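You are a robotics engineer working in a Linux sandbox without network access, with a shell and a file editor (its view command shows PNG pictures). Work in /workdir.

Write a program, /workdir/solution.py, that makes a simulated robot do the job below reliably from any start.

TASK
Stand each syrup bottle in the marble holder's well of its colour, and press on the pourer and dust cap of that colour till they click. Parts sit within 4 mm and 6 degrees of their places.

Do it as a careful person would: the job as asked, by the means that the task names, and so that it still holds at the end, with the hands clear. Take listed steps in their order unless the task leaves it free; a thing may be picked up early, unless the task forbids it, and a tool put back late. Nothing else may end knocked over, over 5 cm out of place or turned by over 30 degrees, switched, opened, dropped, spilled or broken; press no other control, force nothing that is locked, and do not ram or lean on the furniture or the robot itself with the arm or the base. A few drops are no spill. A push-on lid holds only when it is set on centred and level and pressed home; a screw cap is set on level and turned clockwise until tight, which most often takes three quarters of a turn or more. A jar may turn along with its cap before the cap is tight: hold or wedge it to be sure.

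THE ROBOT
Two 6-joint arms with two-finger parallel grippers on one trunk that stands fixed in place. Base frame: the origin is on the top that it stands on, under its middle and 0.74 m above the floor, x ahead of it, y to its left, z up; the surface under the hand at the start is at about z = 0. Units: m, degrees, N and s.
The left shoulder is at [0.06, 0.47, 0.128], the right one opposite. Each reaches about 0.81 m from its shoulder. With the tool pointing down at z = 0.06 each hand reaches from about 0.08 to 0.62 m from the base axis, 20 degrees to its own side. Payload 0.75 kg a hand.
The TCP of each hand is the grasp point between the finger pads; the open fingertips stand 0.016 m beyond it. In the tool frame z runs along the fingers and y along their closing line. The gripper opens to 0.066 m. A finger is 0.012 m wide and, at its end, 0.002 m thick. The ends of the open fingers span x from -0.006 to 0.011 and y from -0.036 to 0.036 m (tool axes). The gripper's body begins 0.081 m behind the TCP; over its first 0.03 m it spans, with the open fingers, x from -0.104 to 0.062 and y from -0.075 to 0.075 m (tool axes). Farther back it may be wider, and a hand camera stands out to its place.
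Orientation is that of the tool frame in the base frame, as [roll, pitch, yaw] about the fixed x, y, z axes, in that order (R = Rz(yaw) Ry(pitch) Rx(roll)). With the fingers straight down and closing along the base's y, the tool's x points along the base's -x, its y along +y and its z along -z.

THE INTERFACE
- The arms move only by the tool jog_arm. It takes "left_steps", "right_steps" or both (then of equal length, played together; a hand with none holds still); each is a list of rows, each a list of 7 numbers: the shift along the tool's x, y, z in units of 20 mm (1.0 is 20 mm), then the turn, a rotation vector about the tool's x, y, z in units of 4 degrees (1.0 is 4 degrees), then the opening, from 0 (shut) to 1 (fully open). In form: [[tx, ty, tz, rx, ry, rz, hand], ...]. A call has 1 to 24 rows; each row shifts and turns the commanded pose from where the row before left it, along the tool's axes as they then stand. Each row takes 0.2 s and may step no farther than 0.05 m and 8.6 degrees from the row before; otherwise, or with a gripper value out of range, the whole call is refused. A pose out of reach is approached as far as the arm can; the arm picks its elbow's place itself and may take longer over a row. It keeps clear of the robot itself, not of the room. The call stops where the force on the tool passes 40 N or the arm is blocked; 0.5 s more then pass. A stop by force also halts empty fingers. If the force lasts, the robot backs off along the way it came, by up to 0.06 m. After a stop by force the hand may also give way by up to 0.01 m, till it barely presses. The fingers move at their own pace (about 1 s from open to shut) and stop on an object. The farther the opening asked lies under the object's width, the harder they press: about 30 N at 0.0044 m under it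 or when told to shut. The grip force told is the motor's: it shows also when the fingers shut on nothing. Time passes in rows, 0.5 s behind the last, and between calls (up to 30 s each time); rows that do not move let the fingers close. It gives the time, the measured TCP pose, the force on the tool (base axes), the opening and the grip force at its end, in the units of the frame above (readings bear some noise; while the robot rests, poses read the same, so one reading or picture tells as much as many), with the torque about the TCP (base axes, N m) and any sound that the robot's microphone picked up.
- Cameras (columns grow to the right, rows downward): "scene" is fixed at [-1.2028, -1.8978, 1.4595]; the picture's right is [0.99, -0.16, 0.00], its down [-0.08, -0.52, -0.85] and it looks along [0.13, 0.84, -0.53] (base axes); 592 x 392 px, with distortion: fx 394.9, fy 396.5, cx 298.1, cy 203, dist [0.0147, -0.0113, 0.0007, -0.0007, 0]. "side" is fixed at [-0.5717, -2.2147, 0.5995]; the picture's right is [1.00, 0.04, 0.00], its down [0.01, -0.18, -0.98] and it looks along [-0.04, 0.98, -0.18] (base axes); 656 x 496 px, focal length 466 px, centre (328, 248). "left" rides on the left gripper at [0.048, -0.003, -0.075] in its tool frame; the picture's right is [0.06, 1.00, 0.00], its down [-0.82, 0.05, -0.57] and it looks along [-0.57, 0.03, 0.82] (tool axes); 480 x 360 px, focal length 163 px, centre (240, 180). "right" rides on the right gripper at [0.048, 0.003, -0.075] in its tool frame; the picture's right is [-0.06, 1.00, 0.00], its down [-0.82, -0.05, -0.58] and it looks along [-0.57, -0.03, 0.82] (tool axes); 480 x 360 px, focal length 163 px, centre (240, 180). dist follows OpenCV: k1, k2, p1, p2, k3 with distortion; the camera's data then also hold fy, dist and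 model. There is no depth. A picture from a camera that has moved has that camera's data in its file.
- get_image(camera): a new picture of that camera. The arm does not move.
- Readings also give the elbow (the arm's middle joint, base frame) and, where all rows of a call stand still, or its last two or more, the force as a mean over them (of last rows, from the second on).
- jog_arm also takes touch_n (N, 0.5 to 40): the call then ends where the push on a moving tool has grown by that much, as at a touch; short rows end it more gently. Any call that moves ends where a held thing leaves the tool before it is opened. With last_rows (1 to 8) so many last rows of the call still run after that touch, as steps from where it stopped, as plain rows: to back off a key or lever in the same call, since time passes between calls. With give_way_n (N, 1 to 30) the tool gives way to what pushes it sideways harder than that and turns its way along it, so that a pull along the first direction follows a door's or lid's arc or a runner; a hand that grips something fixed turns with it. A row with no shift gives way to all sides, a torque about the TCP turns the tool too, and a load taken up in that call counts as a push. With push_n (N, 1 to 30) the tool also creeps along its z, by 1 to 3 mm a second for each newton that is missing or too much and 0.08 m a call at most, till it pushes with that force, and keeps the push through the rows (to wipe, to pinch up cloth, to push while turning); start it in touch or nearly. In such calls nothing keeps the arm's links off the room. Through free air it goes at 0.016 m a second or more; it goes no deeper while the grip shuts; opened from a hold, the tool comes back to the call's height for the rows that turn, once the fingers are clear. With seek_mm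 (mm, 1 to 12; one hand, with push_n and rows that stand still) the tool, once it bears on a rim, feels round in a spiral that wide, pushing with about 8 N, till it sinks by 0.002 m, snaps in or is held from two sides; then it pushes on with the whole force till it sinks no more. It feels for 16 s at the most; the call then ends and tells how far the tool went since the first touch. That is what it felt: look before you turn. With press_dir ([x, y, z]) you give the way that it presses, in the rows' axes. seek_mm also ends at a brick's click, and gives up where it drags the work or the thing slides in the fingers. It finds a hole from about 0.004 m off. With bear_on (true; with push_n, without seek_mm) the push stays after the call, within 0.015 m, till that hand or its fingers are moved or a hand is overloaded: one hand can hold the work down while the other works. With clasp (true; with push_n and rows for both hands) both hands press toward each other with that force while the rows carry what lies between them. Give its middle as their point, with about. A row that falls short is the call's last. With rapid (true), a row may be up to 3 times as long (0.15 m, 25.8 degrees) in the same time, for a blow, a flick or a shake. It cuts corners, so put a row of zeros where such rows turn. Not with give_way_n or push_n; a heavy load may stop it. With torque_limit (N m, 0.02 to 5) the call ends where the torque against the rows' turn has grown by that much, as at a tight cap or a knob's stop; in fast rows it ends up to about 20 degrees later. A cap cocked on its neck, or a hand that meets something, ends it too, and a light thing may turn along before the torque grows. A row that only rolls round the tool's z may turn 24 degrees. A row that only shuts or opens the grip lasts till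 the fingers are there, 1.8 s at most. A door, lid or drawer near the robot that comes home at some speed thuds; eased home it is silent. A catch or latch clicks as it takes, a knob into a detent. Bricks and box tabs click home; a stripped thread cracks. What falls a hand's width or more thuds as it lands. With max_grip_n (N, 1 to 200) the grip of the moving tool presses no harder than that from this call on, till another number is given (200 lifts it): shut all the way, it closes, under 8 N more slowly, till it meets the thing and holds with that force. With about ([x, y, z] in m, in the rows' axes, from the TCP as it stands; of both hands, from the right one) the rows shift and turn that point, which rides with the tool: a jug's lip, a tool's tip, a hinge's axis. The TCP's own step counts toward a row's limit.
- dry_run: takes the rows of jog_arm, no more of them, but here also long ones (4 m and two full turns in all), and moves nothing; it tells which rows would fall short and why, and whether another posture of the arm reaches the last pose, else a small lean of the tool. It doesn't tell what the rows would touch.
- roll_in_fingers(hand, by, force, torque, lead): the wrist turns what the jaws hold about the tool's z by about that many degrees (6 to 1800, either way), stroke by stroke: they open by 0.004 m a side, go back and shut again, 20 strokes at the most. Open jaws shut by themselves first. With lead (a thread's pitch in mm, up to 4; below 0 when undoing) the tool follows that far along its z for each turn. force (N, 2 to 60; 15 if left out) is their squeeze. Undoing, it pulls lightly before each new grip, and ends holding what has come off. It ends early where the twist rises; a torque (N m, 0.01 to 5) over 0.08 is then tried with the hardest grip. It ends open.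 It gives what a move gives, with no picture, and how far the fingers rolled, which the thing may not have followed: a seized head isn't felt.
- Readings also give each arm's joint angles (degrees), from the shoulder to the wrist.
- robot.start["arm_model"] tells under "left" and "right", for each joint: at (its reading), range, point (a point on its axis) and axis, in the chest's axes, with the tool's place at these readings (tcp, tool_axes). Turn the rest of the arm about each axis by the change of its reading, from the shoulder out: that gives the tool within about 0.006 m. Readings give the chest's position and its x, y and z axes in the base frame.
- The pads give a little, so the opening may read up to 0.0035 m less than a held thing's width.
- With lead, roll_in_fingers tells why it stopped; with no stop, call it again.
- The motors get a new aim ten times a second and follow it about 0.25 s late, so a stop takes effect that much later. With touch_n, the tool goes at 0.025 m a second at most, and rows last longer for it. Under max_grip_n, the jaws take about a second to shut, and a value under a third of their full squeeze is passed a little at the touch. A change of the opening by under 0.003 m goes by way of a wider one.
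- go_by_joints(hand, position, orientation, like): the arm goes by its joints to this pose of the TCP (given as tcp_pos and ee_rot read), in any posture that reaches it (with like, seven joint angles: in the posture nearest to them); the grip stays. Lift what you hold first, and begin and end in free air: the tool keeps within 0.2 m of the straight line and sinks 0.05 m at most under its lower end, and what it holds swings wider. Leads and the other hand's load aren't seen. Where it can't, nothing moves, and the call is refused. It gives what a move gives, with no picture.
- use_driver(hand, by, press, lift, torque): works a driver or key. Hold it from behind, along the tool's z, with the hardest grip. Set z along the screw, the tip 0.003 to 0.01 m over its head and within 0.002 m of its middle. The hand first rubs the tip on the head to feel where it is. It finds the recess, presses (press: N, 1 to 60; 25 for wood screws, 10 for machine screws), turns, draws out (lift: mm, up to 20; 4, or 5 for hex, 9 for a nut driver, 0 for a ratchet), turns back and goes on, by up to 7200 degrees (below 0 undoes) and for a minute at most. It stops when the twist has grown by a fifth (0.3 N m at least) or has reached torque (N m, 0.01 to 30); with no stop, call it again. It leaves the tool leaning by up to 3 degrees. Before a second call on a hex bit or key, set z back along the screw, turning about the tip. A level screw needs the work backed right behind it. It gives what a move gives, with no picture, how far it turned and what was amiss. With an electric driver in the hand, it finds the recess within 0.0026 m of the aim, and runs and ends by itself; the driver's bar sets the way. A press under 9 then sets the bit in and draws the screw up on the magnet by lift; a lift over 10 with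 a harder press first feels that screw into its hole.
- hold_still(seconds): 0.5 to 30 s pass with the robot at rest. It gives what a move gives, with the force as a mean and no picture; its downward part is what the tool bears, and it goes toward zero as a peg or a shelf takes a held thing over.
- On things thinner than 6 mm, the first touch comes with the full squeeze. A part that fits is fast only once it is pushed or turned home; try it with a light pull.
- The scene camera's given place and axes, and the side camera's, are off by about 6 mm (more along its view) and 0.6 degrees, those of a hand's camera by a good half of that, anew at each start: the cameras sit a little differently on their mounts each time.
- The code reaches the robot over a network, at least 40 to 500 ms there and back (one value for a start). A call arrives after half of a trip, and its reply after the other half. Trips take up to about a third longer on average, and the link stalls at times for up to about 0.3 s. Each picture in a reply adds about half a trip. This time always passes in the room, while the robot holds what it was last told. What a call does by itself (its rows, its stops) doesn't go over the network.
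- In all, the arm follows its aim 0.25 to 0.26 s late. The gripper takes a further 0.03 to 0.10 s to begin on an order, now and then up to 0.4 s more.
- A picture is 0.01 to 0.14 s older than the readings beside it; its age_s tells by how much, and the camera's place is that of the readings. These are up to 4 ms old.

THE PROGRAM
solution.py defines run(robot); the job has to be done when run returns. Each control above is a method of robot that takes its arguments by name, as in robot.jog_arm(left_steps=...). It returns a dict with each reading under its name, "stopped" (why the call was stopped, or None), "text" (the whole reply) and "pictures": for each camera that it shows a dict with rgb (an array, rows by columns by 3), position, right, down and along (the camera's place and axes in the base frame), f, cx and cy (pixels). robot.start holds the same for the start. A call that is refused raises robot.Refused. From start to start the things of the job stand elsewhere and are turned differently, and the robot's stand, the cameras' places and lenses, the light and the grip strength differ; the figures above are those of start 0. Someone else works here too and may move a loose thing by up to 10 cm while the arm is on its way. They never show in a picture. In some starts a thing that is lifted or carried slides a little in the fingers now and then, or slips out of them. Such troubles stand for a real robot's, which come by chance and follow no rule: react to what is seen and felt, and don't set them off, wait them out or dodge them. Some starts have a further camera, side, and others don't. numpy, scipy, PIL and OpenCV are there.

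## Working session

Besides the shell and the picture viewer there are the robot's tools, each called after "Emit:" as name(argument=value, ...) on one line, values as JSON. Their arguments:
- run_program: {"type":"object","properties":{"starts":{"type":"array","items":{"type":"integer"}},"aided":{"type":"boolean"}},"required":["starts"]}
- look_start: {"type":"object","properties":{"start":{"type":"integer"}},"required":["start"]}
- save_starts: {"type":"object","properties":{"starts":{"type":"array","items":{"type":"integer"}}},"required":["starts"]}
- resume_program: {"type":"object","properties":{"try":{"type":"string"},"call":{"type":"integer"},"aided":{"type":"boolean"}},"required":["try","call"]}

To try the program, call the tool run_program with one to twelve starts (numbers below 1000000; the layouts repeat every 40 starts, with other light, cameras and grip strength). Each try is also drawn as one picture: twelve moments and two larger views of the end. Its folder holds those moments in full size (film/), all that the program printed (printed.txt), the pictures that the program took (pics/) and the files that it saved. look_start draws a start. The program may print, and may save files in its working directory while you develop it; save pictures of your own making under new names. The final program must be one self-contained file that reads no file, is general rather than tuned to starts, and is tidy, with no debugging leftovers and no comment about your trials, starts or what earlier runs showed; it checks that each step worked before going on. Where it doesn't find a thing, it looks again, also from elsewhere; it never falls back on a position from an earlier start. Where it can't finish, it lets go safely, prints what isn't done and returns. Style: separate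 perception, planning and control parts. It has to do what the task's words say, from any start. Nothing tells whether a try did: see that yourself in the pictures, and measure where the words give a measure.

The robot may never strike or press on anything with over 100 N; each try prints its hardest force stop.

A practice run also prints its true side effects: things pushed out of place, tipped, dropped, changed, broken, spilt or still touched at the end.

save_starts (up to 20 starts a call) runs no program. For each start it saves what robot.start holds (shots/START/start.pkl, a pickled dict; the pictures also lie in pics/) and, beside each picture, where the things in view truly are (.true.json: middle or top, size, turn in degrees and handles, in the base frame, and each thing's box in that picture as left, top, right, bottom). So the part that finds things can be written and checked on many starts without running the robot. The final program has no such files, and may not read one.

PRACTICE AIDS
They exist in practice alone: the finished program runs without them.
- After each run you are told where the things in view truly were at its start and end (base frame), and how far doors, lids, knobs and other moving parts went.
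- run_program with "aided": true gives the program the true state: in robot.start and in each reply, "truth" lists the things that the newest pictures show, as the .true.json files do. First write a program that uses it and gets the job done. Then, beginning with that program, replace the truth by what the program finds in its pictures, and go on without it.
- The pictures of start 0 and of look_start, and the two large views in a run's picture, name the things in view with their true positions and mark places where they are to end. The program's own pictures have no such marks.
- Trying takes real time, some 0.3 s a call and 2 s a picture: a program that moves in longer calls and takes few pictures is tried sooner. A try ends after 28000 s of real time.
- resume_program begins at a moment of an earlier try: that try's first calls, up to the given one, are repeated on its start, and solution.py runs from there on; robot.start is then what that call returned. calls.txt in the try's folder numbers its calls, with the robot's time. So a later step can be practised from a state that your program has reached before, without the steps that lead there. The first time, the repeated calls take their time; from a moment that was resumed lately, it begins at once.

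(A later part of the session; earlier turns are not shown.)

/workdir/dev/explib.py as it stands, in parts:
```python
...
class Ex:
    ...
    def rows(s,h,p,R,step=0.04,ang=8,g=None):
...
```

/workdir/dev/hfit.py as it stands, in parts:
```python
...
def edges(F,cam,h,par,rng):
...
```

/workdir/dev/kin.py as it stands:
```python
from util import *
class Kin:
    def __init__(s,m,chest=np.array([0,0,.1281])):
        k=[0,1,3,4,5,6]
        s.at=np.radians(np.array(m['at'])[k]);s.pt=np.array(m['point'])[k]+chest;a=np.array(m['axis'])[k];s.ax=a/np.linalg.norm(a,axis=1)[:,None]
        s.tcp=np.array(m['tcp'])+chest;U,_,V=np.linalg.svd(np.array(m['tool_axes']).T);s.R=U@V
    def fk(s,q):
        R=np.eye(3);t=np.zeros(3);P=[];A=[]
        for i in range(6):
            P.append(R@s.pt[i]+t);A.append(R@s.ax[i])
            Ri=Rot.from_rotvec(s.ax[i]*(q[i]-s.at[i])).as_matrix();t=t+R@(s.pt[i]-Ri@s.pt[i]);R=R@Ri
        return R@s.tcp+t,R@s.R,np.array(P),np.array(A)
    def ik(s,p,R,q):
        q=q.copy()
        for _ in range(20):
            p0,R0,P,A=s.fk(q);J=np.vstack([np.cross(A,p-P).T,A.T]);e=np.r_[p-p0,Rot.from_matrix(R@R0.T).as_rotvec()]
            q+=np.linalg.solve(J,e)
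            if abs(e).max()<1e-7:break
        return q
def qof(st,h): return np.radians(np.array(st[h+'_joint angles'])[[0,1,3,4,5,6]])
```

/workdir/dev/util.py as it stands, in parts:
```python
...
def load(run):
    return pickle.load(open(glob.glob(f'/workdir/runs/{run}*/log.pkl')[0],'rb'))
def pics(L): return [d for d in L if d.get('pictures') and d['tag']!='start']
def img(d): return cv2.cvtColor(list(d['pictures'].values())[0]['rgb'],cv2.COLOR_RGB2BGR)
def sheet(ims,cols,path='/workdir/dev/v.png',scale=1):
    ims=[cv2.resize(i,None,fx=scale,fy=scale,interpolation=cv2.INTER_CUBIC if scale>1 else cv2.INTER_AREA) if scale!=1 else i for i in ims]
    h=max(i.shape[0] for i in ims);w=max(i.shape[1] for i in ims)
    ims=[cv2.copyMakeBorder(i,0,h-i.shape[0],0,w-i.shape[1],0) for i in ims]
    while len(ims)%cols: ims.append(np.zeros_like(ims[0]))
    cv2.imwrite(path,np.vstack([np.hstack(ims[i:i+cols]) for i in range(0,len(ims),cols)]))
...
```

```bash
cd /workdir/dev; cat > lag.py <<'E'
from kin import *
def torque(P,A,t):
    pts=[(.5*(P[1]+P[2]),1,.8),(P[3],2,.7),(P[4],3,.4),(.5*(P[5]+t),5,.9)]
    tau=np.zeros(6)
    for c,j,m in pts:
        for i in range(j+1): tau[i]+=A[i]@np.cross(c-P[i],[0,0,-9.81*m])
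    return tau
for run in('006_start0','006_start3','006_start29'):
  L=load(run)
  for h in('left','right'):
    K=Kin(L[0]['arm_model'][h]);prev=L[0]['cmd'][h];rows=[]
    for d in L:
        if d['tag']!='go' or d['hand']!=h: continue
        q=K.ik(np.array(d[h+'_tcp_pos']),Rot.from_euler('xyz',d[h+'_ee_rot'],degrees=True).as_matrix(),qof(d,h))
        c=d['cmd'][h];qc=K.ik(*c,q)
        rv=Rot.from_matrix(prev[1].T@c[1]).as_rotvec();qb=K.ik(c[0]*.8+prev[0]*.2,prev[1]@Rot.from_rotvec(rv*.8).as_matrix(),qc);prev=c
        f=K.fk(q);rows.append(np.r_[np.degrees(q-qc),np.degrees(qc-qb),torque(f[2],f[3],f[0])])
    r=np.array(rows);s=''
    for j in range(6):
        up=r[:,6+j]>.5;dn=r[:,6+j]<-.5
        s+=' j%d +%5.2f(%.2f) -%5.2f(%.2f) |'%(j+1,r[up,j].mean(),r[up,j].std(),r[dn,j].mean(),r[dn,j].std())
    print(h[0],s)
    if run=='006_start0' and h=='left':
        for x in r[13:]:print(x[:6],x[6:12],x[13:15])
E
python3 lag.py; cat > cols.py <<'E'
from util import *
import json
pl=np.zeros((800,800,3),np.uint8)
for s in range(40):
  for c in('left','right'):
    im=cv2.imread(f'../shots/{s}/pics/000_{c}.png');f=cv2.GaussianBlur(im.astype(np.float32),(0,0),.7)[:200]+4
    a=np.log(f[...,2]/f[...,1]);b=np.log(f[...,0]/f[...,1]);m=(f.max(2)>45)
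    w=m&(a>.2)&(a<.7)&(b<-.3)&(b>-1.1);wa,wb=np.median(a[w]),np.median(b[w])
    if s<12:print('%.2f %.2f %3d'%(wa,wb,np.median(f[...,1][w])),end=' | ')
    x=np.clip(400+(a-wa)[m]*200,0,799).astype(int);y=np.clip(450-(b-wb)[m]*200,0,799).astype(int)
    pl[y,x]=np.clip(f[m]/f[m].max(1)[:,None]*255,0,255)
for i in range(0,800,100):cv2.line(pl,(i,0),(i,799),(90,90,90));cv2.line(pl,(0,i+50),(799,i+50),(90,90,90))
cv2.imwrite('v.png',pl)
E
python3 cols.py
```

```text
l  j1 + 0.66(1.10) --265.77(750.46) | j2 +628.91(2101.44) --2.88(4.26) | j3 + 3.99(5.77) --1188.13(4307.80) | j4 +-5.35(2.64) --2445.01(6459.27) | j5 +-65.71(224.22) --0.63(1.59) | j6 + 3.25(3.51) -3391.05(10163.47) |
[-0.07  0.43 -0.49 -0.56 -0.04 -0.37] [ 1.49 -4.14  1.59  1.42  0.31 12.64] [5.97 5.15]
[-0.04  0.64 -0.46 -0.42  0.35  0.79] [  0.23  -1.08   4.47  -1.43  -6.16 -32.04] [6.49 5.34]
[-0.27 -0.07  0.47 -0.17  0.26 -0.38] [ 1.5  -0.22 -0.43 -0.98 -2.64 34.5 ] [7.1  5.46]
[-0.02 -0.28  0.2   0.39 -0.1   0.33] [ -2.82   3.15  -6.05  -5.47   5.78 -16.06] [7.9  4.61]
[ -2388.38   7598.57 -16720.11 -19534.64   -842.38  33881.44] [ -2299.92   3552.12  -2439.    -2941.12    839.82 -10949.75] [8.65 4.44]
[ 1.45 -6.13 11.21 -6.47 -1.4   7.9 ] [  2.94  -4.17   8.29   0.07  -6.4  -16.23] [6.85 5.14]
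[ 4.01 -9.    5.8  -6.96  2.2   8.98] [-5.74 -6.09  4.93  1.25  0.46 22.64] [2.88 5.14]
[ 2.48 -8.72 11.52 -7.94 -1.49  6.46] [ 1.7   5.22 -8.05 -0.23  1.26  5.69] [5.89 5.21]
[-0.28 -8.71 14.79 -7.15 -3.7   6.33] [  1.24   2.82  -0.84  -1.44  -2.37 -24.53] [7.83 5.26]
[ 1.86 -4.42 10.43 -4.5  -1.8   7.94] [ 1.28 -1.56  1.56  2.77  3.34 24.68] [6.79 4.85]
[-1.06 -9.49  8.99 -7.89 -0.51  6.83] [ -7.19  -0.14   3.06   4.51  -3.57 -11.42] [5.01 5.23]
[-0.19 -9.57 16.55 -6.82 -4.67  4.52] [  2.73   6.6  -11.85  -1.4    5.58   8.56] [7.98 5.26]
[ 0.6  -7.97 14.29 -6.48 -2.93  6.24] [  0.25  -2.46   2.25  -2.51  -0.66 -28.64] [7.53 5.03]
[  0.24 -11.66  21.59  -6.79  -6.7    4.82] [ 0.4   2.55 -4.46  0.11  1.72  0.96] [8.3  4.99]
[ 2.48 -5.11 12.77 -4.81 -0.83  7.81] [ 3.03 -1.93  1.96 -3.17  0.69 -0.21] [7.46 4.82]
[ -0.06 -10.85  19.02  -6.83  -5.27   4.7 ] [-2.92  2.82 -2.25  2.91 -0.49  1.58] [8.28 5.03]
[ -6.41 -10.54   3.89  -5.4    3.16  -1.95] [-16.58  -3.5    1.31   0.02   1.77  -0.49] [2.49 4.96]
r  j1 + 0.00(0.13) - 0.07(0.30) | j2 +-0.40(0.28) - 0.67(0.58) | j3 +-0.53(0.48) - 0.37(0.41) | j4 +-0.33(0.16) - 0.07(0.37) | j5 +-0.18(0.18) - 0.25(0.25) | j6 +-0.26(0.18) - 0.48(0.30) |
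l  j1 + 3.95(3.71) - 3.58(3.72) | j2 +-2.38(3.93) - 0.56(1.28) | j3 + 3.95(5.22) - 7.40(10.66) | j4 +-2.25(1.35) --0.97(0.72) | j5 +-5.48(6.41) --3.72(3.73) | j6 +-3.28(3.09) --1.84(2.15) |
r  j1 +-1.60(2.81) --2.43(2.47) | j2 +39.29(195.64) -74.12(198.18) | j3 +-138.30(384.87) --73.63(358.41) | j4 +-0.09(0.88) - 1.25(1.48) | j5 +34.07(161.10) -74.35(198.42) | j6 +-3.62(5.15) --3.21(4.75) |
l  j1 +85.67(281.97) --0.62(2.84) | j2 +-5.14(4.80) -550.11(1994.86) | j3 +-70.16(289.34) - 7.82(8.36) | j4 +-4.92(2.40) -381.40(1017.91) | j5 +-1.56(2.39) -487.38(1544.49) | j6 + 2.93(3.19) -635.74(1898.52) |
r  j1 + 0.41(0.13) - 0.50(0.44) | j2 +-0.49(0.34) - 0.72(0.31) | j3 +-0.27(0.37) - 0.95(0.53) | j4 +-0.93(0.52) --0.58(0.29) | j5 +-0.36(0.20) - 0.23(0.34) | j6 +-0.07(0.27) - 0.79(0.36) |
0.35 -0.45  77 | 0.36 -0.53  75 | 0.39 -0.46  82 | 0.38 -0.47  86 | 0.33 -0.47  83 | 0.29 -0.42  89 | 0.38 -0.52  72 | 0.33 -0.46  91 | 0.36 -0.48  86 | 0.35 -0.48  89 | 0.37 -0.53  74 | 0.38 -0.52  83 | 0.41 -0.52  77 | 0.29 -0.42 104 | 0.33 -0.45  91 | 0.35 -0.41  98 | 0.33 -0.49 115 | 0.34 -0.49 107 | 0.34 -0.39  90 | 0.35 -0.44 102 | 0.36 -0.49  83 | 0.35 -0.45  80 | 0.39 -0.52  63 | 0.37 -0.51  74 | 
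```

View /workdir/dev/v.png

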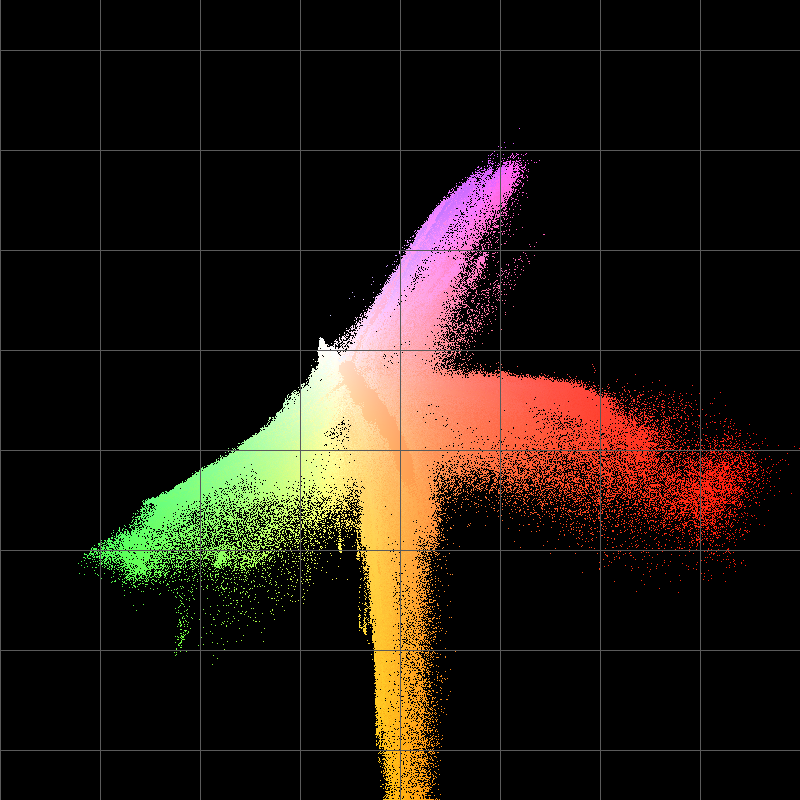

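```bash
cd /workdir/dev; python3 -c "
from util import *
L=load('006_start3');o=[]
P=[img(p) for p in pics(L) if p['hand']=='left']
m=np.percentile(np.array(P),85,axis=0)
a=np.clip((m/255)**.6*300,0,255).astype(np.uint8)
a=cv2.resize(a[120:],None,fx=3,fy=3,interpolation=cv2.INTER_CUBIC)
L=load('005');P=pics(L)
g=lambda i:cv2.resize(np.clip((img(P[i])/255)**.5*300,0,255).astype(np.uint8),None,fx=1.5,fy=1.5,interpolation=cv2.INTER_CUBIC)
b=np.hstack([g(27),g(29)])
c=np.hstack([cv2.resize(np.clip((img(P[i])[160:320,160:320]/255)**.5*300,0,255).astype(np.uint8)[::-1,::-1],None,fx=3,fy=3,interpolation=cv2.INTER_CUBIC) for i in (25,26,28)])
cv2.imwrite('v.png',np.vstack([a,b,c]))
print(P[27]['state']['right_grip_width'],P[29]['state']['right_grip_width'])
"
```

```text
0.0 0.0331
```

View /workdir/dev/v.png

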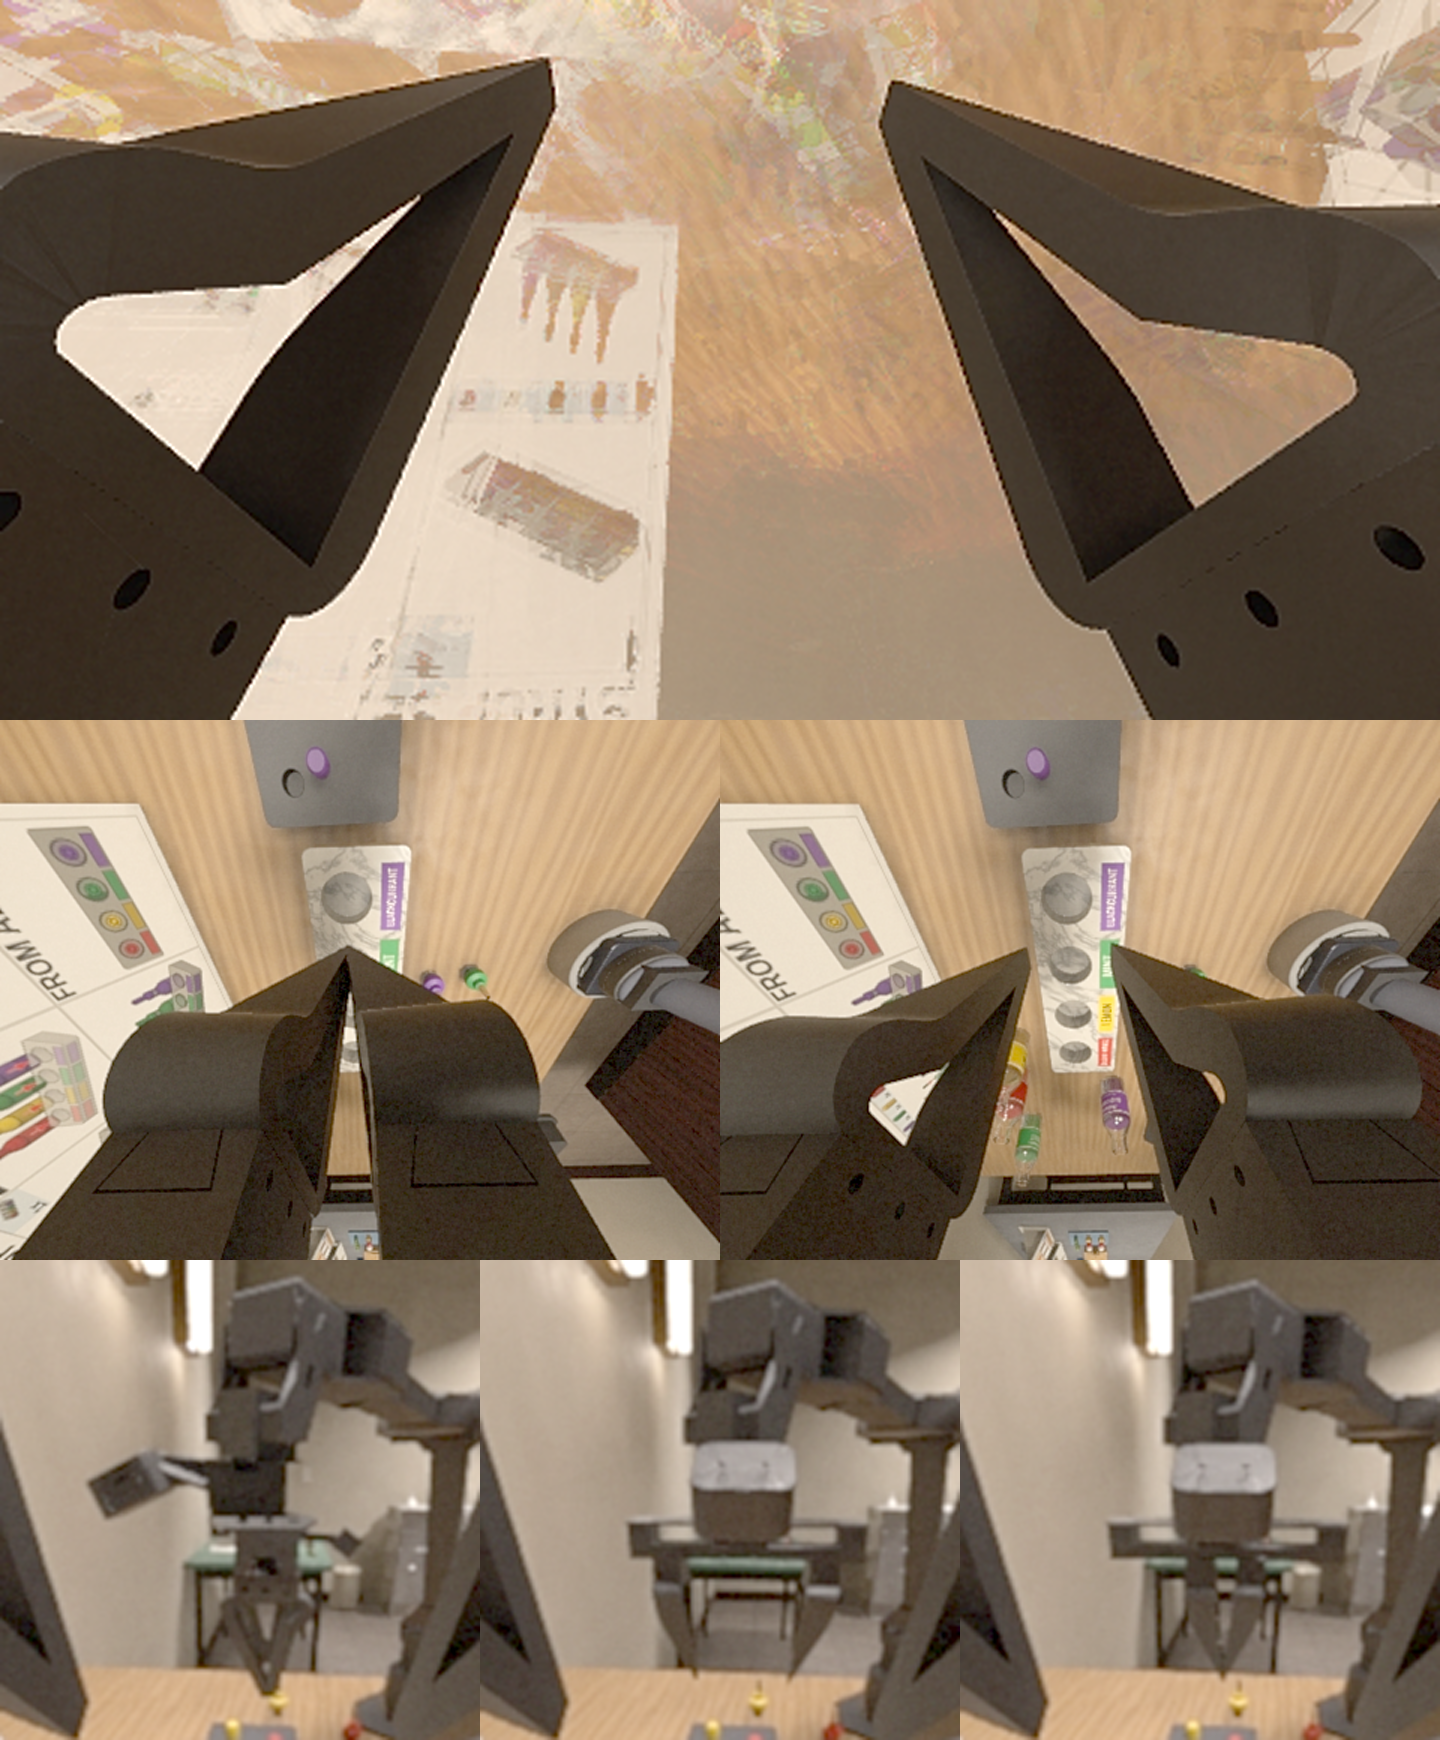

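```bash
mkdir -p /workdir/src; cd /workdir/src; cat > a_geometry.py <<'E'
"""Stand four syrup bottles in their wells, then press on their pourers and dust caps.

The file has five parts: geometry, perception, planning, control and the job itself.
Lengths are in metres, angles in radians, and poses are 4 x 4 matrices.
"""
import itertools
from dataclasses import dataclass, field
from functools import cached_property

import cv2
import numpy as np
from scipy.ndimage import gaussian_filter1d
from scipy.spatial.transform import Rotation

# ======================================================================================
# GEOMETRY: frames, the arms' kinematics and the shapes of the things
# ======================================================================================

DEG = np.pi / 180
UP = np.array([0.0, 0.0, 1.0])
SIDES = ("left", "right")
COLOURS = ("red", "yellow", "green", "purple")
FULL_OPENING = 0.066


def unit(v):
    v = np.asarray(v, float)
    return v / np.maximum(np.linalg.norm(v, axis=-1, keepdims=True), 1e-12)


def norm(v):
    return np.linalg.norm(v, axis=-1)


def wrap(angle):
    return (angle + np.pi) % (2 * np.pi) - np.pi


def turn(axis, angle):
    """Rotation matrices about the x (0), y (1) or z (2) axis, for any array of angles."""
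    angle = np.asarray(angle, float)
    i, j = (axis + 1) % 3, (axis + 2) % 3
    r = np.zeros(angle.shape + (3, 3))
    r[..., axis, axis] = 1
    r[..., i, i] = r[..., j, j] = np.cos(angle)
    r[..., j, i] = np.sin(angle)
    r[..., i, j] = -np.sin(angle)
    return r


def rotation(vector):
    return cv2.Rodrigues(np.asarray(vector, float))[0]


def rotation_vector(matrix):
    return Rotation.from_matrix(matrix).as_rotvec()


def pose(position, matrix=np.eye(3)):
    position, matrix = np.asarray(position, float), np.asarray(matrix, float)
    t = np.zeros(np.broadcast_shapes(position.shape[:-1], matrix.shape[:-2]) + (4, 4))
    t[..., :3, :3], t[..., :3, 3], t[..., 3, 3] = matrix, position, 1
    return t


def inverse(t):
    return pose(-t[:3, :3].T @ t[:3, 3], t[:3, :3].T)


def carry(t, points):
    """Points given in the frame t, expressed in the frame that t is given in."""
    return np.asarray(points) @ np.swapaxes(t[..., :3, :3], -1, -2) + t[..., None, :3, 3].reshape(
        t.shape[:-2] + (1,) * (np.ndim(points) - 1) + (3,))


def shifted(t, shift):
    return pose(t[..., :3, 3] + shift, t[..., :3, :3])


def nudged(t, step):
    """The pose moved by a six-vector: a shift, then a turn about its own origin."""
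    return pose(t[:3, 3] + step[:3], rotation(step[3:6]) @ t[:3, :3])


def difference(t, origin):
    """The six-vector that nudges `origin` to `t`."""
    return np.r_[t[:3, 3] - origin[:3, 3], rotation_vector(t[:3, :3] @ origin[:3, :3].T)]


def square_up(matrix):
    u, _, vt = np.linalg.svd(matrix)
    return u @ vt


def along_axis(axis):
    """A rotation whose z is the given axis."""
    axis = unit(axis)
    swing = np.cross(UP, axis)
    return rotation(unit(swing) * np.arctan2(norm(swing), axis[2]))


def lean(t):
    """The angle of a pose's z from the vertical."""
    return np.arccos(np.clip(t[2, 2], -1, 1))


class Kinematics:
    """One arm: waist, shoulder, elbow, forearm roll, wrist pitch and wrist roll."""

    def __init__(self, model, chest):
        point = np.array(model["point"])[[1, 3, 5]] + chest
        tcp = np.array(model["tcp"]) + chest
        self.shoulder = point[0]
        self.upper, self.fore, self.hand = norm(np.diff(np.vstack([point, tcp]), axis=0))
        upper = point[1] - point[0]
        heading = np.cross(model["axis"][1], UP)
        self.crank = np.arctan2(upper @ heading, upper[2]) - model["at"][1] * DEG
        self.limits = np.array(model["range"])[[0, 1, 3, 4, 5, 6]] * DEG

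    def links(self, q):
        """The elbow, the wrist, the forearm's rotation and the tool's pose."""
        waist = turn(2, q[..., 0])
        upper = waist @ turn(1, q[..., 1] + self.crank)
        fore = waist @ turn(1, q[..., 1] + q[..., 2])
        tool = fore @ turn(2, q[..., 3]) @ turn(1, q[..., 4]) @ turn(2, q[..., 5])
        elbow = self.shoulder + self.upper * upper[..., 2]
        wrist = elbow + self.fore * fore[..., 2]
        return elbow, wrist, fore, pose(wrist + self.hand * tool[..., 2], tool)

    def tool(self, q):
        return self.links(np.asarray(q))[3]

    def jacobian(self, q):
        here = self.tool(q)
        return np.array([difference(t, here) for t in self.tool(q + 1e-5 * np.eye(6))]).T / 1e-5

    def joints(self, t):
        """Joint angles for tool poses, with the elbow up; NaN where the arm is too short."""
        x, y, z = np.moveaxis(t[..., :3, 3] - self.hand * t[..., :3, 2] - self.shoulder, -1, 0)
        out = np.hypot(x, y)
        cosine = (out ** 2 + z ** 2 - self.upper ** 2 - self.fore ** 2) / (2 * self.upper * self.fore)
        bend = np.arccos(np.where(abs(cosine) < 1, cosine, np.nan))
        raised = np.arctan2(out, z) - np.arctan2(self.fore * np.sin(bend),
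                                                 self.upper + self.fore * np.cos(bend))
        waist = np.arctan2(y, x)
        m = np.swapaxes(turn(2, waist) @ turn(1, raised + bend), -1, -2) @ t[..., :3, :3]
        return np.stack([waist, raised - self.crank, bend + self.crank,
                         np.arctan2(m[..., 1, 2], m[..., 0, 2]), np.arccos(np.clip(m[..., 2, 2], -1, 1)),
                         np.arctan2(m[..., 2, 1], -m[..., 2, 0])], axis=-1)

    def slack(self, q):
        """How far joint angles are from a limit or a singular posture; negative when past it."""
        low = np.maximum(self.limits[:, 0], np.array([-180, -180, 24, -100, 12, -180]) * DEG)
        high = np.minimum(self.limits[:, 1], np.array([180, 180, 168, 100, 180, 180]) * DEG)
        return np.nan_to_num(np.minimum(q - low, high - q), nan=-1.0).min(axis=-1)


HOLDER_SIZE = np.array([0.320, 0.100, 0.042])
WELL_PITCH, WELL_OFFSET, WELL_RADIUS = 0.076, 0.011, 0.0253
LABEL_OFFSET, LABEL_SIZE = -0.034, (0.0645, 0.0206)
STAND_SIZE = np.array([0.235, 0.120, 0.026])
E
cat > b_vision.py <<'E'


# ======================================================================================
# PERCEPTION: pictures, outlines and their fit to the edges in a picture
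# ======================================================================================

WOOD_CHROMA = np.array([0.35, -0.47])
BRIGHTNESS = np.array([0.3, 0.5, 0.2])
BLUENESS = np.array([-0.4, 0.0, 1.0])
TINT = {"red": np.array([0.75, -0.9, 0.15]), "yellow": np.array([0.0, 0.6, -0.95]),
        "green": np.array([-0.7, 0.95, -0.2]), "purple": np.array([0.1, -0.85, 0.9])}
LABEL_EDGE = {"red": np.array([0.2, -0.6, -0.4]), "yellow": np.array([0.35, 0.25, -1.0]),
              "green": np.array([-1.0, 0.3, -0.1]), "purple": np.array([-0.2, -0.9, 0.3])}

# One finger's hull and its two sharp edges; y counts outward from the gripping face.
FINGER_HULLS = (
    np.array([[0.005, 0.0, 0.016], [-0.005, 0.0, 0.016], [0.005, 0.003, 0.016], [0.024, 0.001, -0.036],
              [-0.024, 0.001, -0.036], [0.024, 0.026, -0.036], [-0.024, 0.026, -0.036]]),
    np.array([[x, y, z] for x, z in ((0.025, -0.036), (0.027, -0.06), (-0.025, -0.036), (-0.025, -0.07))
              for y in (0.002, 0.032)]))
FINGER_EDGES = np.array([[[0.004, 0.002, 0.016], [0.022, 0.022, -0.03]],
                         [[-0.004, 0.0, 0.016], [-0.022, 0.002, -0.03]]])


class Picture:
    """A hand camera's picture, with the joint readings and the opening that it was taken at."""

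    def __init__(self, data, side, joints, opening, rig):
        self.rgb = np.asarray(data["rgb"])
        self.focal = data["f"]
        self.centre = np.array([data["cx"], data["cy"]]) - 0.5
        self.side, self.joints, self.opening, self.rig = side, joints, opening, rig

    @property
    def tool(self):
        return self.rig.tool(self.side, self.joints)

    @property
    def camera(self):
        return self.tool @ self.rig.mount(self.side)

    def pixels(self, seen):
        """Pixels of points that are given in the camera's frame."""
        return self.focal * seen[..., :2] / np.maximum(seen[..., 2:], 1e-3) + self.centre

    def project(self, points):
        return self.pixels(carry(inverse(self.camera), points))

    def on_plane(self, pixels, height):
        """Where the rays through pixels meet a level plane."""
        camera = self.camera
        flat = (np.asarray(pixels, float) - self.centre) / self.focal
        ray = np.concatenate([flat, np.ones_like(flat[..., :1])], axis=-1) @ camera[:3, :3].T
        return camera[:3, 3] + ray * (height - camera[2, 3]) / np.minimum(ray[..., 2:], -1e-3)

    @staticmethod
    def sample(image, pixels, outside=0, blend=cv2.INTER_NEAREST):
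        grid = np.clip(np.asarray(pixels, np.float32), -1e4, 1e4)
        flat = grid if grid.ndim == 3 else grid.reshape(-1, 1, 2)
        if flat.size == 0:
            return np.zeros(grid.shape[:-1] + image.shape[2:], image.dtype)
        values = cv2.remap(image, flat, None, blend, borderValue=(outside,) * 3)
        return values.reshape(grid.shape[:-1] + image.shape[2:])

    def paint(self, mask, seen, value=1):
        """Fill in the convex outline of points that are given in the camera's frame."""
        seen = seen[seen[:, 2] > 0.004]
        if len(seen) > 2:
            corners = np.round(np.clip(self.pixels(seen), -4000, 4000) * 16).astype(np.int32)
            cv2.fillConvexPoly(mask, cv2.convexHull(corners), value, shift=4)

    def blank(self):
        return np.zeros(self.rgb.shape[:2], np.uint8)

    def fingers(self):
        """A mask of what the fingers hide."""
        mask, to_camera = self.blank(), inverse(self.rig.mount(self.side))
        for hull, way in itertools.product(FINGER_HULLS, (-1, 1)):
            self.paint(mask, carry(to_camera, (hull + [0, self.opening / 2, 0]) * [1, way, 1]))
        return mask

    @cached_property
    def classes(self):
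        """A byte for each pixel: see CLASS."""
        smooth = cv2.GaussianBlur(self.rgb.astype(np.float32), (0, 0), 0.7) + 4
        a, b = np.log(smooth[..., 0] / smooth[..., 1]), np.log(smooth[..., 2] / smooth[..., 1])
        level = smooth.max(axis=2)
        wood = (level > 60) & (abs(a - WOOD_CHROMA[0]) < 0.14) & (abs(b - WOOD_CHROMA[1]) < 0.22)
        cast = (np.median(a[wood]), np.median(b[wood])) if wood.sum() > 3000 else WOOD_CHROMA
        a, b = a - cast[0], b - cast[1]
        bright = np.median(level[wood]) if wood.sum() > 3000 else 130.0
        grey = (a < -0.08) & (a > -0.5) & (b > 0.17) & (b < 0.75)
        out = np.zeros(level.shape, np.uint8)
        out[(abs(a) < 0.16) & (b < 0.17) & (b > -0.45) & (level > 0.3 * bright)] = CLASS["wood"]
        out[grey & (level > 0.75 * bright)] = CLASS["white"]
        out[grey & (level <= 0.75 * bright) | (level < 0.3 * bright)] = CLASS["dark"]
        lit = level > 26
        out[lit & (a > 0.38) & (b > -0.5) & (b < 0.55)] = CLASS["red"]
        out[(level > 40) & (b < -0.42 - 1.5 * np.maximum(a + 0.04, 0)) & (a > -0.4)] = CLASS["yellow"]
        out[lit & (a < -0.55) & (b < 0.5)] = CLASS["green"]
        out[lit & (b > 0.7) & (a > -0.17)] = CLASS["purple"]
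        return out

    def blobs(self, colour, least=5):
        """The middle and the pixels of each patch of a colour."""
        count, labels, stats, middles = cv2.connectedComponentsWithStats(
            (self.classes == CLASS[colour]).astype(np.uint8))
        return [(middles[i], np.argwhere(labels == i)[:, ::-1])
                for i in range(1, count) if stats[i, cv2.CC_STAT_AREA] >= least]


CLASS = {name: i + 1 for i, name in enumerate(COLOURS + ("wood", "white", "dark"))}


@dataclass
class Outline:
    """Points on a thing's edges. The `channel` mix of red, green and blue falls going outward."""
    points: np.ndarray
    tangent: np.ndarray
    outward: np.ndarray
    channel: np.ndarray
    group: np.ndarray

    @staticmethod
    def of(points, tangent, outward, channel, group=0):
        shape = np.shape(points)
        return Outline(*(np.broadcast_to(v, shape) for v in (points, tangent, outward, channel)),
                       np.full(shape[0], group))

    @staticmethod
    def line(start, end, outward, count, channel, group=0):
        share = (np.arange(count)[:, None] + 0.5) / count
        start, end = np.asarray(start, float), np.asarray(end, float)
        return Outline.of(start + share * (end - start), unit(end - start), outward, channel, group)

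    @staticmethod
    def circle(centre, radius, count, channel, group=0):
        angle = np.arange(count) * 2 * np.pi / count
        outward = np.stack([np.cos(angle), np.sin(angle), 0 * angle], axis=1)
        return Outline.of(centre + radius * outward, np.cross(UP, outward), outward, channel, group)

    @staticmethod
    def join(parts):
        return Outline(*(np.concatenate(column) for column in zip(*(vars(p).values() for p in parts))))

    def where(self, keep):
        return Outline(*(column[keep] for column in vars(self).values()))


@dataclass
class Fit:
    pose: np.ndarray
    information: np.ndarray
    matched: int
    expected: int

    @property
    def quality(self):
        return self.matched / max(self.expected, 1)


EDGE_NOISE = 0.6
EDGE_BIAS = 0.15
EDGE_GROUPS = 4


def find_edges(picture, pixels, normal, channel, reach):
    """How far along each normal the nearest clear edge lies, and whether there is one."""
    steps = np.arange(-reach - 2, reach + 2.01, 0.25)
    strip = picture.sample(picture.rgb.astype(np.float32),
                           pixels[:, None] + steps[None, :, None] * normal[:, None], blend=cv2.INTER_LINEAR)
    fall = -4 * gaussian_filter1d((strip * channel[:, None]).sum(axis=2), 2.5, axis=1, order=1)
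    peak = np.zeros_like(fall)
    peak[:, 8:-8] = fall[:, 8:-8] * (fall[:, 8:-8] >= np.maximum(fall[:, 7:-9], fall[:, 9:-7]))
    best = np.clip((peak * np.exp(-0.5 * (steps / reach) ** 2)).argmax(axis=1), 1, len(steps) - 2)
    row = np.arange(len(best))
    before, top, after = fall[row, best - 1], fall[row, best], fall[row, best + 1]
    fine = np.clip(0.5 * (before - after) / np.minimum(before - 2 * top + after, -1e-6), -1, 1)
    return steps[best] + 0.25 * fine, peak[row, best] > 2.2


def edge_equations(picture, camera, hidden, outline, at, reach):
    """For each visible point of an outline: its miss in pixels and how a nudge changes that."""
    relative = inverse(camera) @ at
    seen = carry(relative, outline.points)
    pixels = picture.pixels(seen)
    visible = (seen[:, 2] > 0.01) & (picture.sample(hidden, pixels, outside=1) == 0)
    outline, seen, pixels = outline.where(visible), seen[visible], pixels[visible]
    plane = np.cross(seen, outline.tangent @ relative[:3, :3].T)
    plane *= np.sign((plane * (outline.outward @ relative[:3, :3].T)).sum(axis=1))[:, None]
    plane /= np.maximum(norm(plane[:, :2]), 1e-12)[:, None]
    if not visible.any():
        return np.zeros((0, 6 + EDGE_GROUPS)), np.zeros(0), 0
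    miss, found = find_edges(picture, pixels, plane[:, :2], outline.channel, reach)
    slope = (plane * picture.focal / seen[:, 2:]) @ camera[:3, :3].T
    rows = np.hstack([slope, np.cross(outline.points @ at[:3, :3].T, slope), np.eye(EDGE_GROUPS)[outline.group]])
    return rows[found], miss[found], int(visible.sum())


def fit_outline(views, outline_of, guess, spread, reaches=(5, 3, 2, 1.5), start=None):
    """Fit a thing's pose to its edges in views, each a picture, its camera's pose and a mask.

    `outline_of` gives the outline as seen from a point in the thing's frame; `spread` holds
    the standard deviations, or the covariance, of the six-vector by which `guess` may be off.
    """
    spread = np.asarray(spread, float)
    covariance = spread if spread.ndim == 2 else np.diag(spread ** 2)
    prior = np.diag(np.r_[np.zeros(6), np.full(EDGE_GROUPS, EDGE_BIAS ** -2)])
    prior[:6, :6] = np.linalg.inv(covariance)
    edge = np.ones((9, 9), np.uint8)
    views = [(picture, camera, cv2.dilate(np.pad(hidden[1:-1, 1:-1], 1, constant_values=1), edge[:5, :5]))
             for picture, camera, hidden in views]
    at = guess if start is None else start
    for reach in reaches:
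        parts = [edge_equations(picture, camera, hidden, outline_of(carry(inverse(at), camera[:3, 3])), at, reach)
                 for picture, camera, hidden in views]
        rows, miss = np.vstack([p[0] for p in parts]), np.concatenate([p[1] for p in parts])
        offset, step = np.r_[difference(at, guess), np.zeros(EDGE_GROUPS)], np.zeros(6 + EDGE_GROUPS)
        for scale in reach * np.array([1.0, 0.5, 0.3, 0.25, 0.25]):
            weight = 1 / (1 + ((miss - rows @ step) / scale) ** 2) / EDGE_NOISE ** 2
            data = rows.T * weight @ rows
            step = np.linalg.solve(data + prior, rows.T * weight @ miss - prior @ offset)
        at = nudged(at, step)
    bias = np.linalg.inv(data[6:, 6:] + prior[6:, 6:])
    return Fit(at, data[:6, :6] - data[:6, 6:] @ bias @ data[6:, :6],
               int((abs(miss - rows @ step) < 0.7).sum()), sum(p[2] for p in parts))


# ---- the holder, which also serves as the target that the arms are calibrated on ----

def well_middle(colour):
    return np.array([(COLOURS.index(colour) - 1.5) * WELL_PITCH, WELL_OFFSET, HOLDER_SIZE[2]])


def label_middle(colour):
    return well_middle(colour) + [0, LABEL_OFFSET - WELL_OFFSET, 0]


def rectangle(middle, size, counts, channel, group):
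    x, y = np.diag([size[0], size[1], 0])[:2] / 2
    return [Outline.line(middle + way * across - 0.85 * run, middle + way * across + 0.85 * run,
                         way * unit(across), count, channel, group)
            for run, across, count in ((x, y, counts[0]), (y, x, counts[1])) for way in (-1, 1)]


HOLDER_OUTLINE = Outline.join(
    rectangle(UP * HOLDER_SIZE[2], HOLDER_SIZE, (40, 14), BLUENESS, 0)
    + [Outline.circle(well_middle(c), WELL_RADIUS, 24, -BRIGHTNESS, 1) for c in COLOURS]
    + [side for c in COLOURS for side in rectangle(label_middle(c), LABEL_SIZE, (10, 4), LABEL_EDGE[c], 2)])


def holder_guesses(picture):
    """Poses of the holder at which a row of coloured patches would be its labels."""
    spots = {}
    for colour in COLOURS:
        spots[colour] = []
        for _, pixels in picture.blobs(colour, 12):
            (x, y), size, _ = cv2.minAreaRect(picture.on_plane(pixels, HOLDER_SIZE[2])[:, :2].astype(np.float32))
            if 0.045 < max(size) < 0.09 and 0.009 < min(size) < 0.05:
                spots[colour].append(np.array([x, y]))
    guesses = []
    for first, second in itertools.combinations(COLOURS, 2):
        span = label_middle(second)[0] - label_middle(first)[0]
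        for a, b in itertools.product(spots[first], spots[second]):
            if abs(norm(b - a) / span - 1) < 0.2:
                heading = turn(2, np.arctan2(*(b - a)[::-1]))
                middle = (label_middle(first) + label_middle(second)) / 2 * [1, 1, 0]
                at = pose(np.r_[(a + b) / 2, 0] - heading @ middle, heading)
                votes = sum(any(norm(carry(at, label_middle(c))[:2] - s) < 0.02 for s in spots[c]) for c in COLOURS)
                guesses.append((votes, span, at))
    return [g[2] for g in sorted(guesses, key=lambda g: (-g[0], -g[1]))[:3]]


def sight_holder(picture, guess=None, hidden=None):
    """The holder's fit in one picture, or None. Without a guess it is looked for anywhere."""
    views = [(picture, picture.camera, picture.fingers() if hidden is None else hidden)]
    spread = [0.02] * 3 + [5 * DEG] * 3
    tries = [(guess, (4, 3, 2, 1.5))] if guess is not None else [
        (g, (8, 6, 5, 4, 3, 2, 1.5)) for g in holder_guesses(picture)]
    for at, reaches in tries:
        fit = fit_outline(views, lambda eye: HOLDER_OUTLINE, at, spread, reaches)
        if fit.matched > 90 and fit.quality > 0.62 and lean(fit.pose) < 12 * DEG and abs(fit.pose[2, 3]) < 0.04:
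            return fit
    return None


def sight_fingers(picture):
    """The tool frame's fit to the open fingers, in the frame of the tool as it is modelled."""
    sides = []
    for way in (-1, 1):
        for (start, end), outward in zip((FINGER_EDGES + [0, picture.opening / 2, 0]) * [1, way, 1],
                                         ([1, 0, 0], [0, -way, 0])):
            sides.append(Outline.line(start, end, outward, 30, -BRIGHTNESS))
    outline = Outline.join(sides)
    views = [(picture, picture.rig.mount(picture.side), picture.blank())]
    fit = fit_outline(views, lambda eye: outline, np.eye(4), [0.005] * 3 + [0.5 * DEG] * 3, (24, 14, 8, 4, 2, 1.5))
    return fit if fit.quality > 0.7 else None


class Rig:
    """What the readings leave out: each arm's joint offsets, its base's shift, its camera's seat.

    These and the holder's pose are solved for together from sightings of holder and fingers.
    """

    SPREAD = np.r_[np.array([0.7, 0.6, 0.6, 2.5, 2.5, 3.0]) * DEG, 0.008, 0.004, 0.003,
                   [0.004] * 3, [0.35 * DEG] * 3]
    JITTER = np.diag(np.r_[[0.0003] * 3, [0.06 * DEG] * 3] ** 2)

    def __init__(self, start):
        chest = np.array(start["chest position"])
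        self.arms, self.seats, self.errors = {}, {}, {side: np.zeros(15) for side in SIDES}
        self.holders, self.sightings = [], []
        for side in SIDES:
            model = start["arm_model"][side]
            self.arms[side] = Kinematics(model, chest)
            tool = pose(np.array(model["tcp"]) + chest, square_up(np.array(model["tool_axes"]).T))
            self.seats[side] = inverse(tool) @ self.read_camera(start["pictures"][side])

    @staticmethod
    def read_camera(data):
        return pose(data["position"], square_up(np.array([data["right"], data["down"], data["along"]]).T))

    def picture(self, side, data, opening):
        joints = self.arms[side].joints(self.read_camera(data) @ inverse(self.seats[side]))
        return Picture(data, side, joints, opening, self)

    def tool(self, side, joints):
        """Where the tool truly is at these joint readings."""
        error = self.errors[side]
        return shifted(self.arms[side].tool(joints + error[:6]), error[6:9])

    def joints(self, side, tool):
        """The joint readings at which the tool truly is at this pose."""
        error = self.errors[side]
        return self.arms[side].joints(shifted(tool, -error[6:9])) - error[:6]

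    def mount(self, side):
        return nudged(self.seats[side], self.errors[side][9:])

    @property
    def holder(self):
        x, y, heading = self.holders[-1]
        return pose([x, y, 0], turn(2, heading))

    def place_holder(self, at):
        """Begin anew with the holder's pose; earlier sightings keep the pose that it had then."""
        self.holders.append(np.array([at[0, 3], at[1, 3], np.arctan2(at[1, 0], at[0, 0])]))

    def add(self, picture, fit, of_holder=True):
        camera = picture.camera if of_holder else self.mount(picture.side)
        axes = np.kron(np.eye(2), camera[:3, :3])
        covariance = axes.T @ np.linalg.inv(fit.information + 100 * np.eye(6)) @ axes + self.JITTER
        self.sightings.append((picture.side, picture.joints, len(self.holders) - 1 if of_holder else None,
                               inverse(camera) @ fit.pose, np.linalg.inv(np.linalg.cholesky(covariance))))

    def misfit(self, sighting):
        side, joints, epoch, seen, whiten = sighting
        expected = inverse(self.mount(side))
        if epoch is not None:
            x, y, heading = self.holders[epoch]
            expected = expected @ inverse(self.tool(side, joints)) @ pose([x, y, 0], turn(2, heading))
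        return whiten @ difference(expected, seen)

    def solve(self, rounds=4):
        blocks = [self.errors[side] for side in SIDES] + self.holders
        starts = np.cumsum([0] + [len(block) for block in blocks])
        stiffness = np.r_[self.SPREAD ** -2, self.SPREAD ** -2, np.zeros(3 * len(self.holders))]
        for number in range(rounds):
            matrix, pull = np.diag(stiffness + 1e-3), -stiffness * np.concatenate(blocks)
            for sighting in self.sightings:
                misfit, slope = self.misfit(sighting), np.zeros((6, starts[-1]))
                for index in [SIDES.index(sighting[0])] + ([] if sighting[2] is None else [2 + sighting[2]]):
                    for i in range(len(blocks[index])):
                        blocks[index][i] += 1e-6
                        slope[:, starts[index] + i] = (self.misfit(sighting) - misfit) / 1e-6
                        blocks[index][i] -= 1e-6
                weight = 1 / (1 + misfit @ misfit / 25) if number or rounds == 1 else 1.0
                matrix += weight * slope.T @ slope
                pull -= weight * slope.T @ misfit
            step = np.linalg.solve(matrix, pull)
            for block, first in zip(blocks, starts):
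                block += step[first:first + len(block)]
        self.covariance = np.linalg.inv(matrix)
E
cd ../dev; cat > core.py <<'E'
import glob,sys
def source(pats='abcdefgh'):
    return ''.join(open(f).read() for f in sorted(glob.glob('/workdir/src/*.py')) if f.split('/')[-1][0] in pats)
open('/workdir/dev/_all.py','w').write(source())
from _all import *
import pickle
from util import load,pics,sheet
def start_of(s): return pickle.load(open(f'/workdir/shots/{s}/start.pkl','rb'))
def bgr(p,g=1): return np.clip((p.rgb[...,::-1]/255.)**(1/g)*255,0,255).astype(np.uint8).copy()
PAL=np.array([[0,0,0],[0,0,255],[0,255,255],[0,200,0],[200,0,160],[70,100,140],[230,230,230],[60,60,60]],np.uint8)
E
cat > t1.py <<'E'
from core import *
import time
for run in('006_start0','006_start3','006_start29'):
    L=load(run);rig=Rig(L[0])
    if run=='006_start0':
        for s in SIDES:k=rig.arms[s];print(k.upper,k.fore,k.hand,k.crank/DEG,'\n',rig.seats[s])
    P=[rig.picture(d['hand'],d['pictures'][d['hand']],d['state'][d['hand']+'_grip_width']) for d in pics(L)]
    t=time.time();F=[sight_holder(p) for p in P];print(run,time.time()-t,' '.join('-' if f is None else '%d/%d'%(f.matched,f.expected) for f in F))
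    for p,f in zip(P,F):
        if f:
            if not rig.holders: rig.place_holder(f.pose)
            rig.add(p,f)
    t=time.time();rig.solve();print(time.time()-t,rig.holders[0]*[1000,1000,1/DEG])
    for s in SIDES:e=rig.errors[s];print(e[:6]/DEG,e[6:12]*1000,e[12:]/DEG)
    sd=np.sqrt(np.diag(rig.covariance))[:15];print('sd',sd[:6]/DEG,sd[6:12]*1000,sd[12:]/DEG)
    print(np.array([norm(rig.misfit(s)) for s in rig.sightings]).round(1))
o=[]
for p in P[8:44:6]:
    a=bgr(p);c=PAL[p.classes];cs,_=cv2.findContours(p.fingers(),0,1);cv2.drawContours(a,cs,-1,(255,255,0),1);o+=[a,c]
sheet(o,4,scale=.8)
E
python3 t1.py
```

```text
0.3058700868015701 0.30000648326327883 0.1997499937421776 11.227868019742344 
 [[ 0.06 -0.82 -0.57  0.05]
 [ 1.    0.05  0.03 -0.  ]
 [ 0.   -0.57  0.82 -0.08]
 [ 0.    0.    0.    1.  ]]
0.3058757590918247 0.3000302818050205 0.19973006784157468 11.23065758967776 
 [[-0.06 -0.82 -0.57  0.05]
 [ 1.   -0.05 -0.04  0.  ]
 [ 0.   -0.57  0.82 -0.07]
 [ 0.    0.    0.    1.  ]]
006_start0 5.135627269744873 314/316 313/316 314/316 314/316 315/316 315/316 292/294 268/268 297/300 316/316 316/316 284/284 216/216 255/255 310/316 145/145 207/207 248/249 316/316 315/316 314/316 282/282 311/316 312/316 313/316 313/316 311/316 313/316 249/253 235/239 245/247 228/233 229/231 227/227 219/222 307/311 283/284 313/316 250/253 314/316 240/243 274/280 288/292 313/316
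1.1477208137512207 [306.66  26.77 -91.35]
[-0.15 -0.3  -0.75 -0.57 -2.92 -0.47] [-4.5  -0.12 -3.1   6.32 -1.    0.45] [-0.23 -0.02 -0.  ]
[-0.41 -0.42 -0.09 -0.12  0.21 -1.23] [ 4.5   0.12 -1.48  1.56  3.86  1.27] [-0.09  0.01 -0.04]
sd [0.4  0.09 0.12 0.04 0.1  0.35] [6.55 2.84 1.03 0.27 0.43 0.65] [0.05 0.05 0.35]
[1.2 1.  1.1 0.5 0.9 0.9 1.2 1.7 0.9 0.9 1.8 1.4 1.7 1.3 0.9 1.5 2.8 1.6 0.9 0.8 1.1 0.7 0.7 1.  0.5 0.6 0.9 0.6 0.8 1.  1.4 1.7 1.2 0.7 2.6 0.9 1.9 1.5 0.9
 1.5 1.3 0.6 2.1 1.4]
006_start3 3.4111311435699463 314/316 314/316 315/316 313/316 315/316 315/316 300/306 267/270 302/309 303/303 251/261 282/289 170/172 197/204 219/229 304/309 200/208 116/119 197/217 265/267 302/313 271/279 285/295 287/297 289/295 303/310 286/294 292/297 154/156 130/130 247/248 183/184 265/266 203/203 267/268 289/290 219/220 235/236 252/253 112/112 237/240 280/281 186/186 305/307
1.2696609497070312 [284.35  62.46 -91.02]
[-0.46 -0.1  -0.47  1.05  2.1  -0.43] [ 1.04 -1.65 -2.94 -2.62 -0.18  1.65] [-0.19 -0.03 -0.  ]
[ 0.59  0.47  0.13 -2.52  1.62 -5.01] [-1.04  1.65  0.36  6.1   0.54  4.39] [ 0.13 -0.31 -0.07]
sd [0.4  0.08 0.1  0.04 0.09 0.35] [6.55 2.84 0.83 0.24 0.35 0.55] [0.04 0.05 0.35]
[0.8 1.1 0.6 0.4 0.7 0.7 1.2 0.9 0.8 1.2 0.6 0.5 0.8 1.5 1.4 1.2 1.9 0.8 1.5 1.5 1.9 0.6 2.8 2.1 2.1 1.9 4.  2.  3.  3.  3.7 2.5 3.8 2.9 2.  2.1 3.  2.4 1.8
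 2.6 2.8 2.4 3.7 1.9]
006_start29 3.7110276222229004 313/316 313/316 314/316 314/316 315/316 309/316 290/290 255/255 306/308 270/271 315/316 273/273 152/152 189/190 314/316 143/147 - 184/185 316/316 316/316 316/316 267/270 310/316 309/316 312/316 310/316 311/316 308/316 242/247 265/270 208/211 166/171 210/213 222/227 207/215 234/238 279/282 267/278 299/302 286/287 242/259 265/271 114/114 113/114
1.2934105396270752 [287.02  -1.25 -89.38]
[-0.53  0.05 -0.21  1.08  0.48  2.67] [-0.54 -0.97 -0.55  0.44  0.92 -0.11] [-0.01  0.26  0.03]
[ 0.47  0.02 -0.01 -2.18  1.35  3.21] [ 0.54  0.97 -0.32  4.19 -2.12 -8.23] [-0.05 -0.3   0.06]
sd [0.4  0.09 0.13 0.05 0.11 0.35] [6.55 2.84 1.05 0.26 0.41 0.67] [0.05 0.05 0.35]
[1.  1.  0.6 1.7 1.3 1.  1.4 1.  0.8 1.7 1.1 0.9 1.3 0.7 1.  2.1 0.7 1.4 1.  0.7 1.4 1.1 1.1 1.1 1.1 1.  1.1 1.8 1.5 1.9 1.4 1.7 2.1 0.8 1.6 1.6 3.1 1.2 3.1
 1.1 1.1 1.7 1.5]
```

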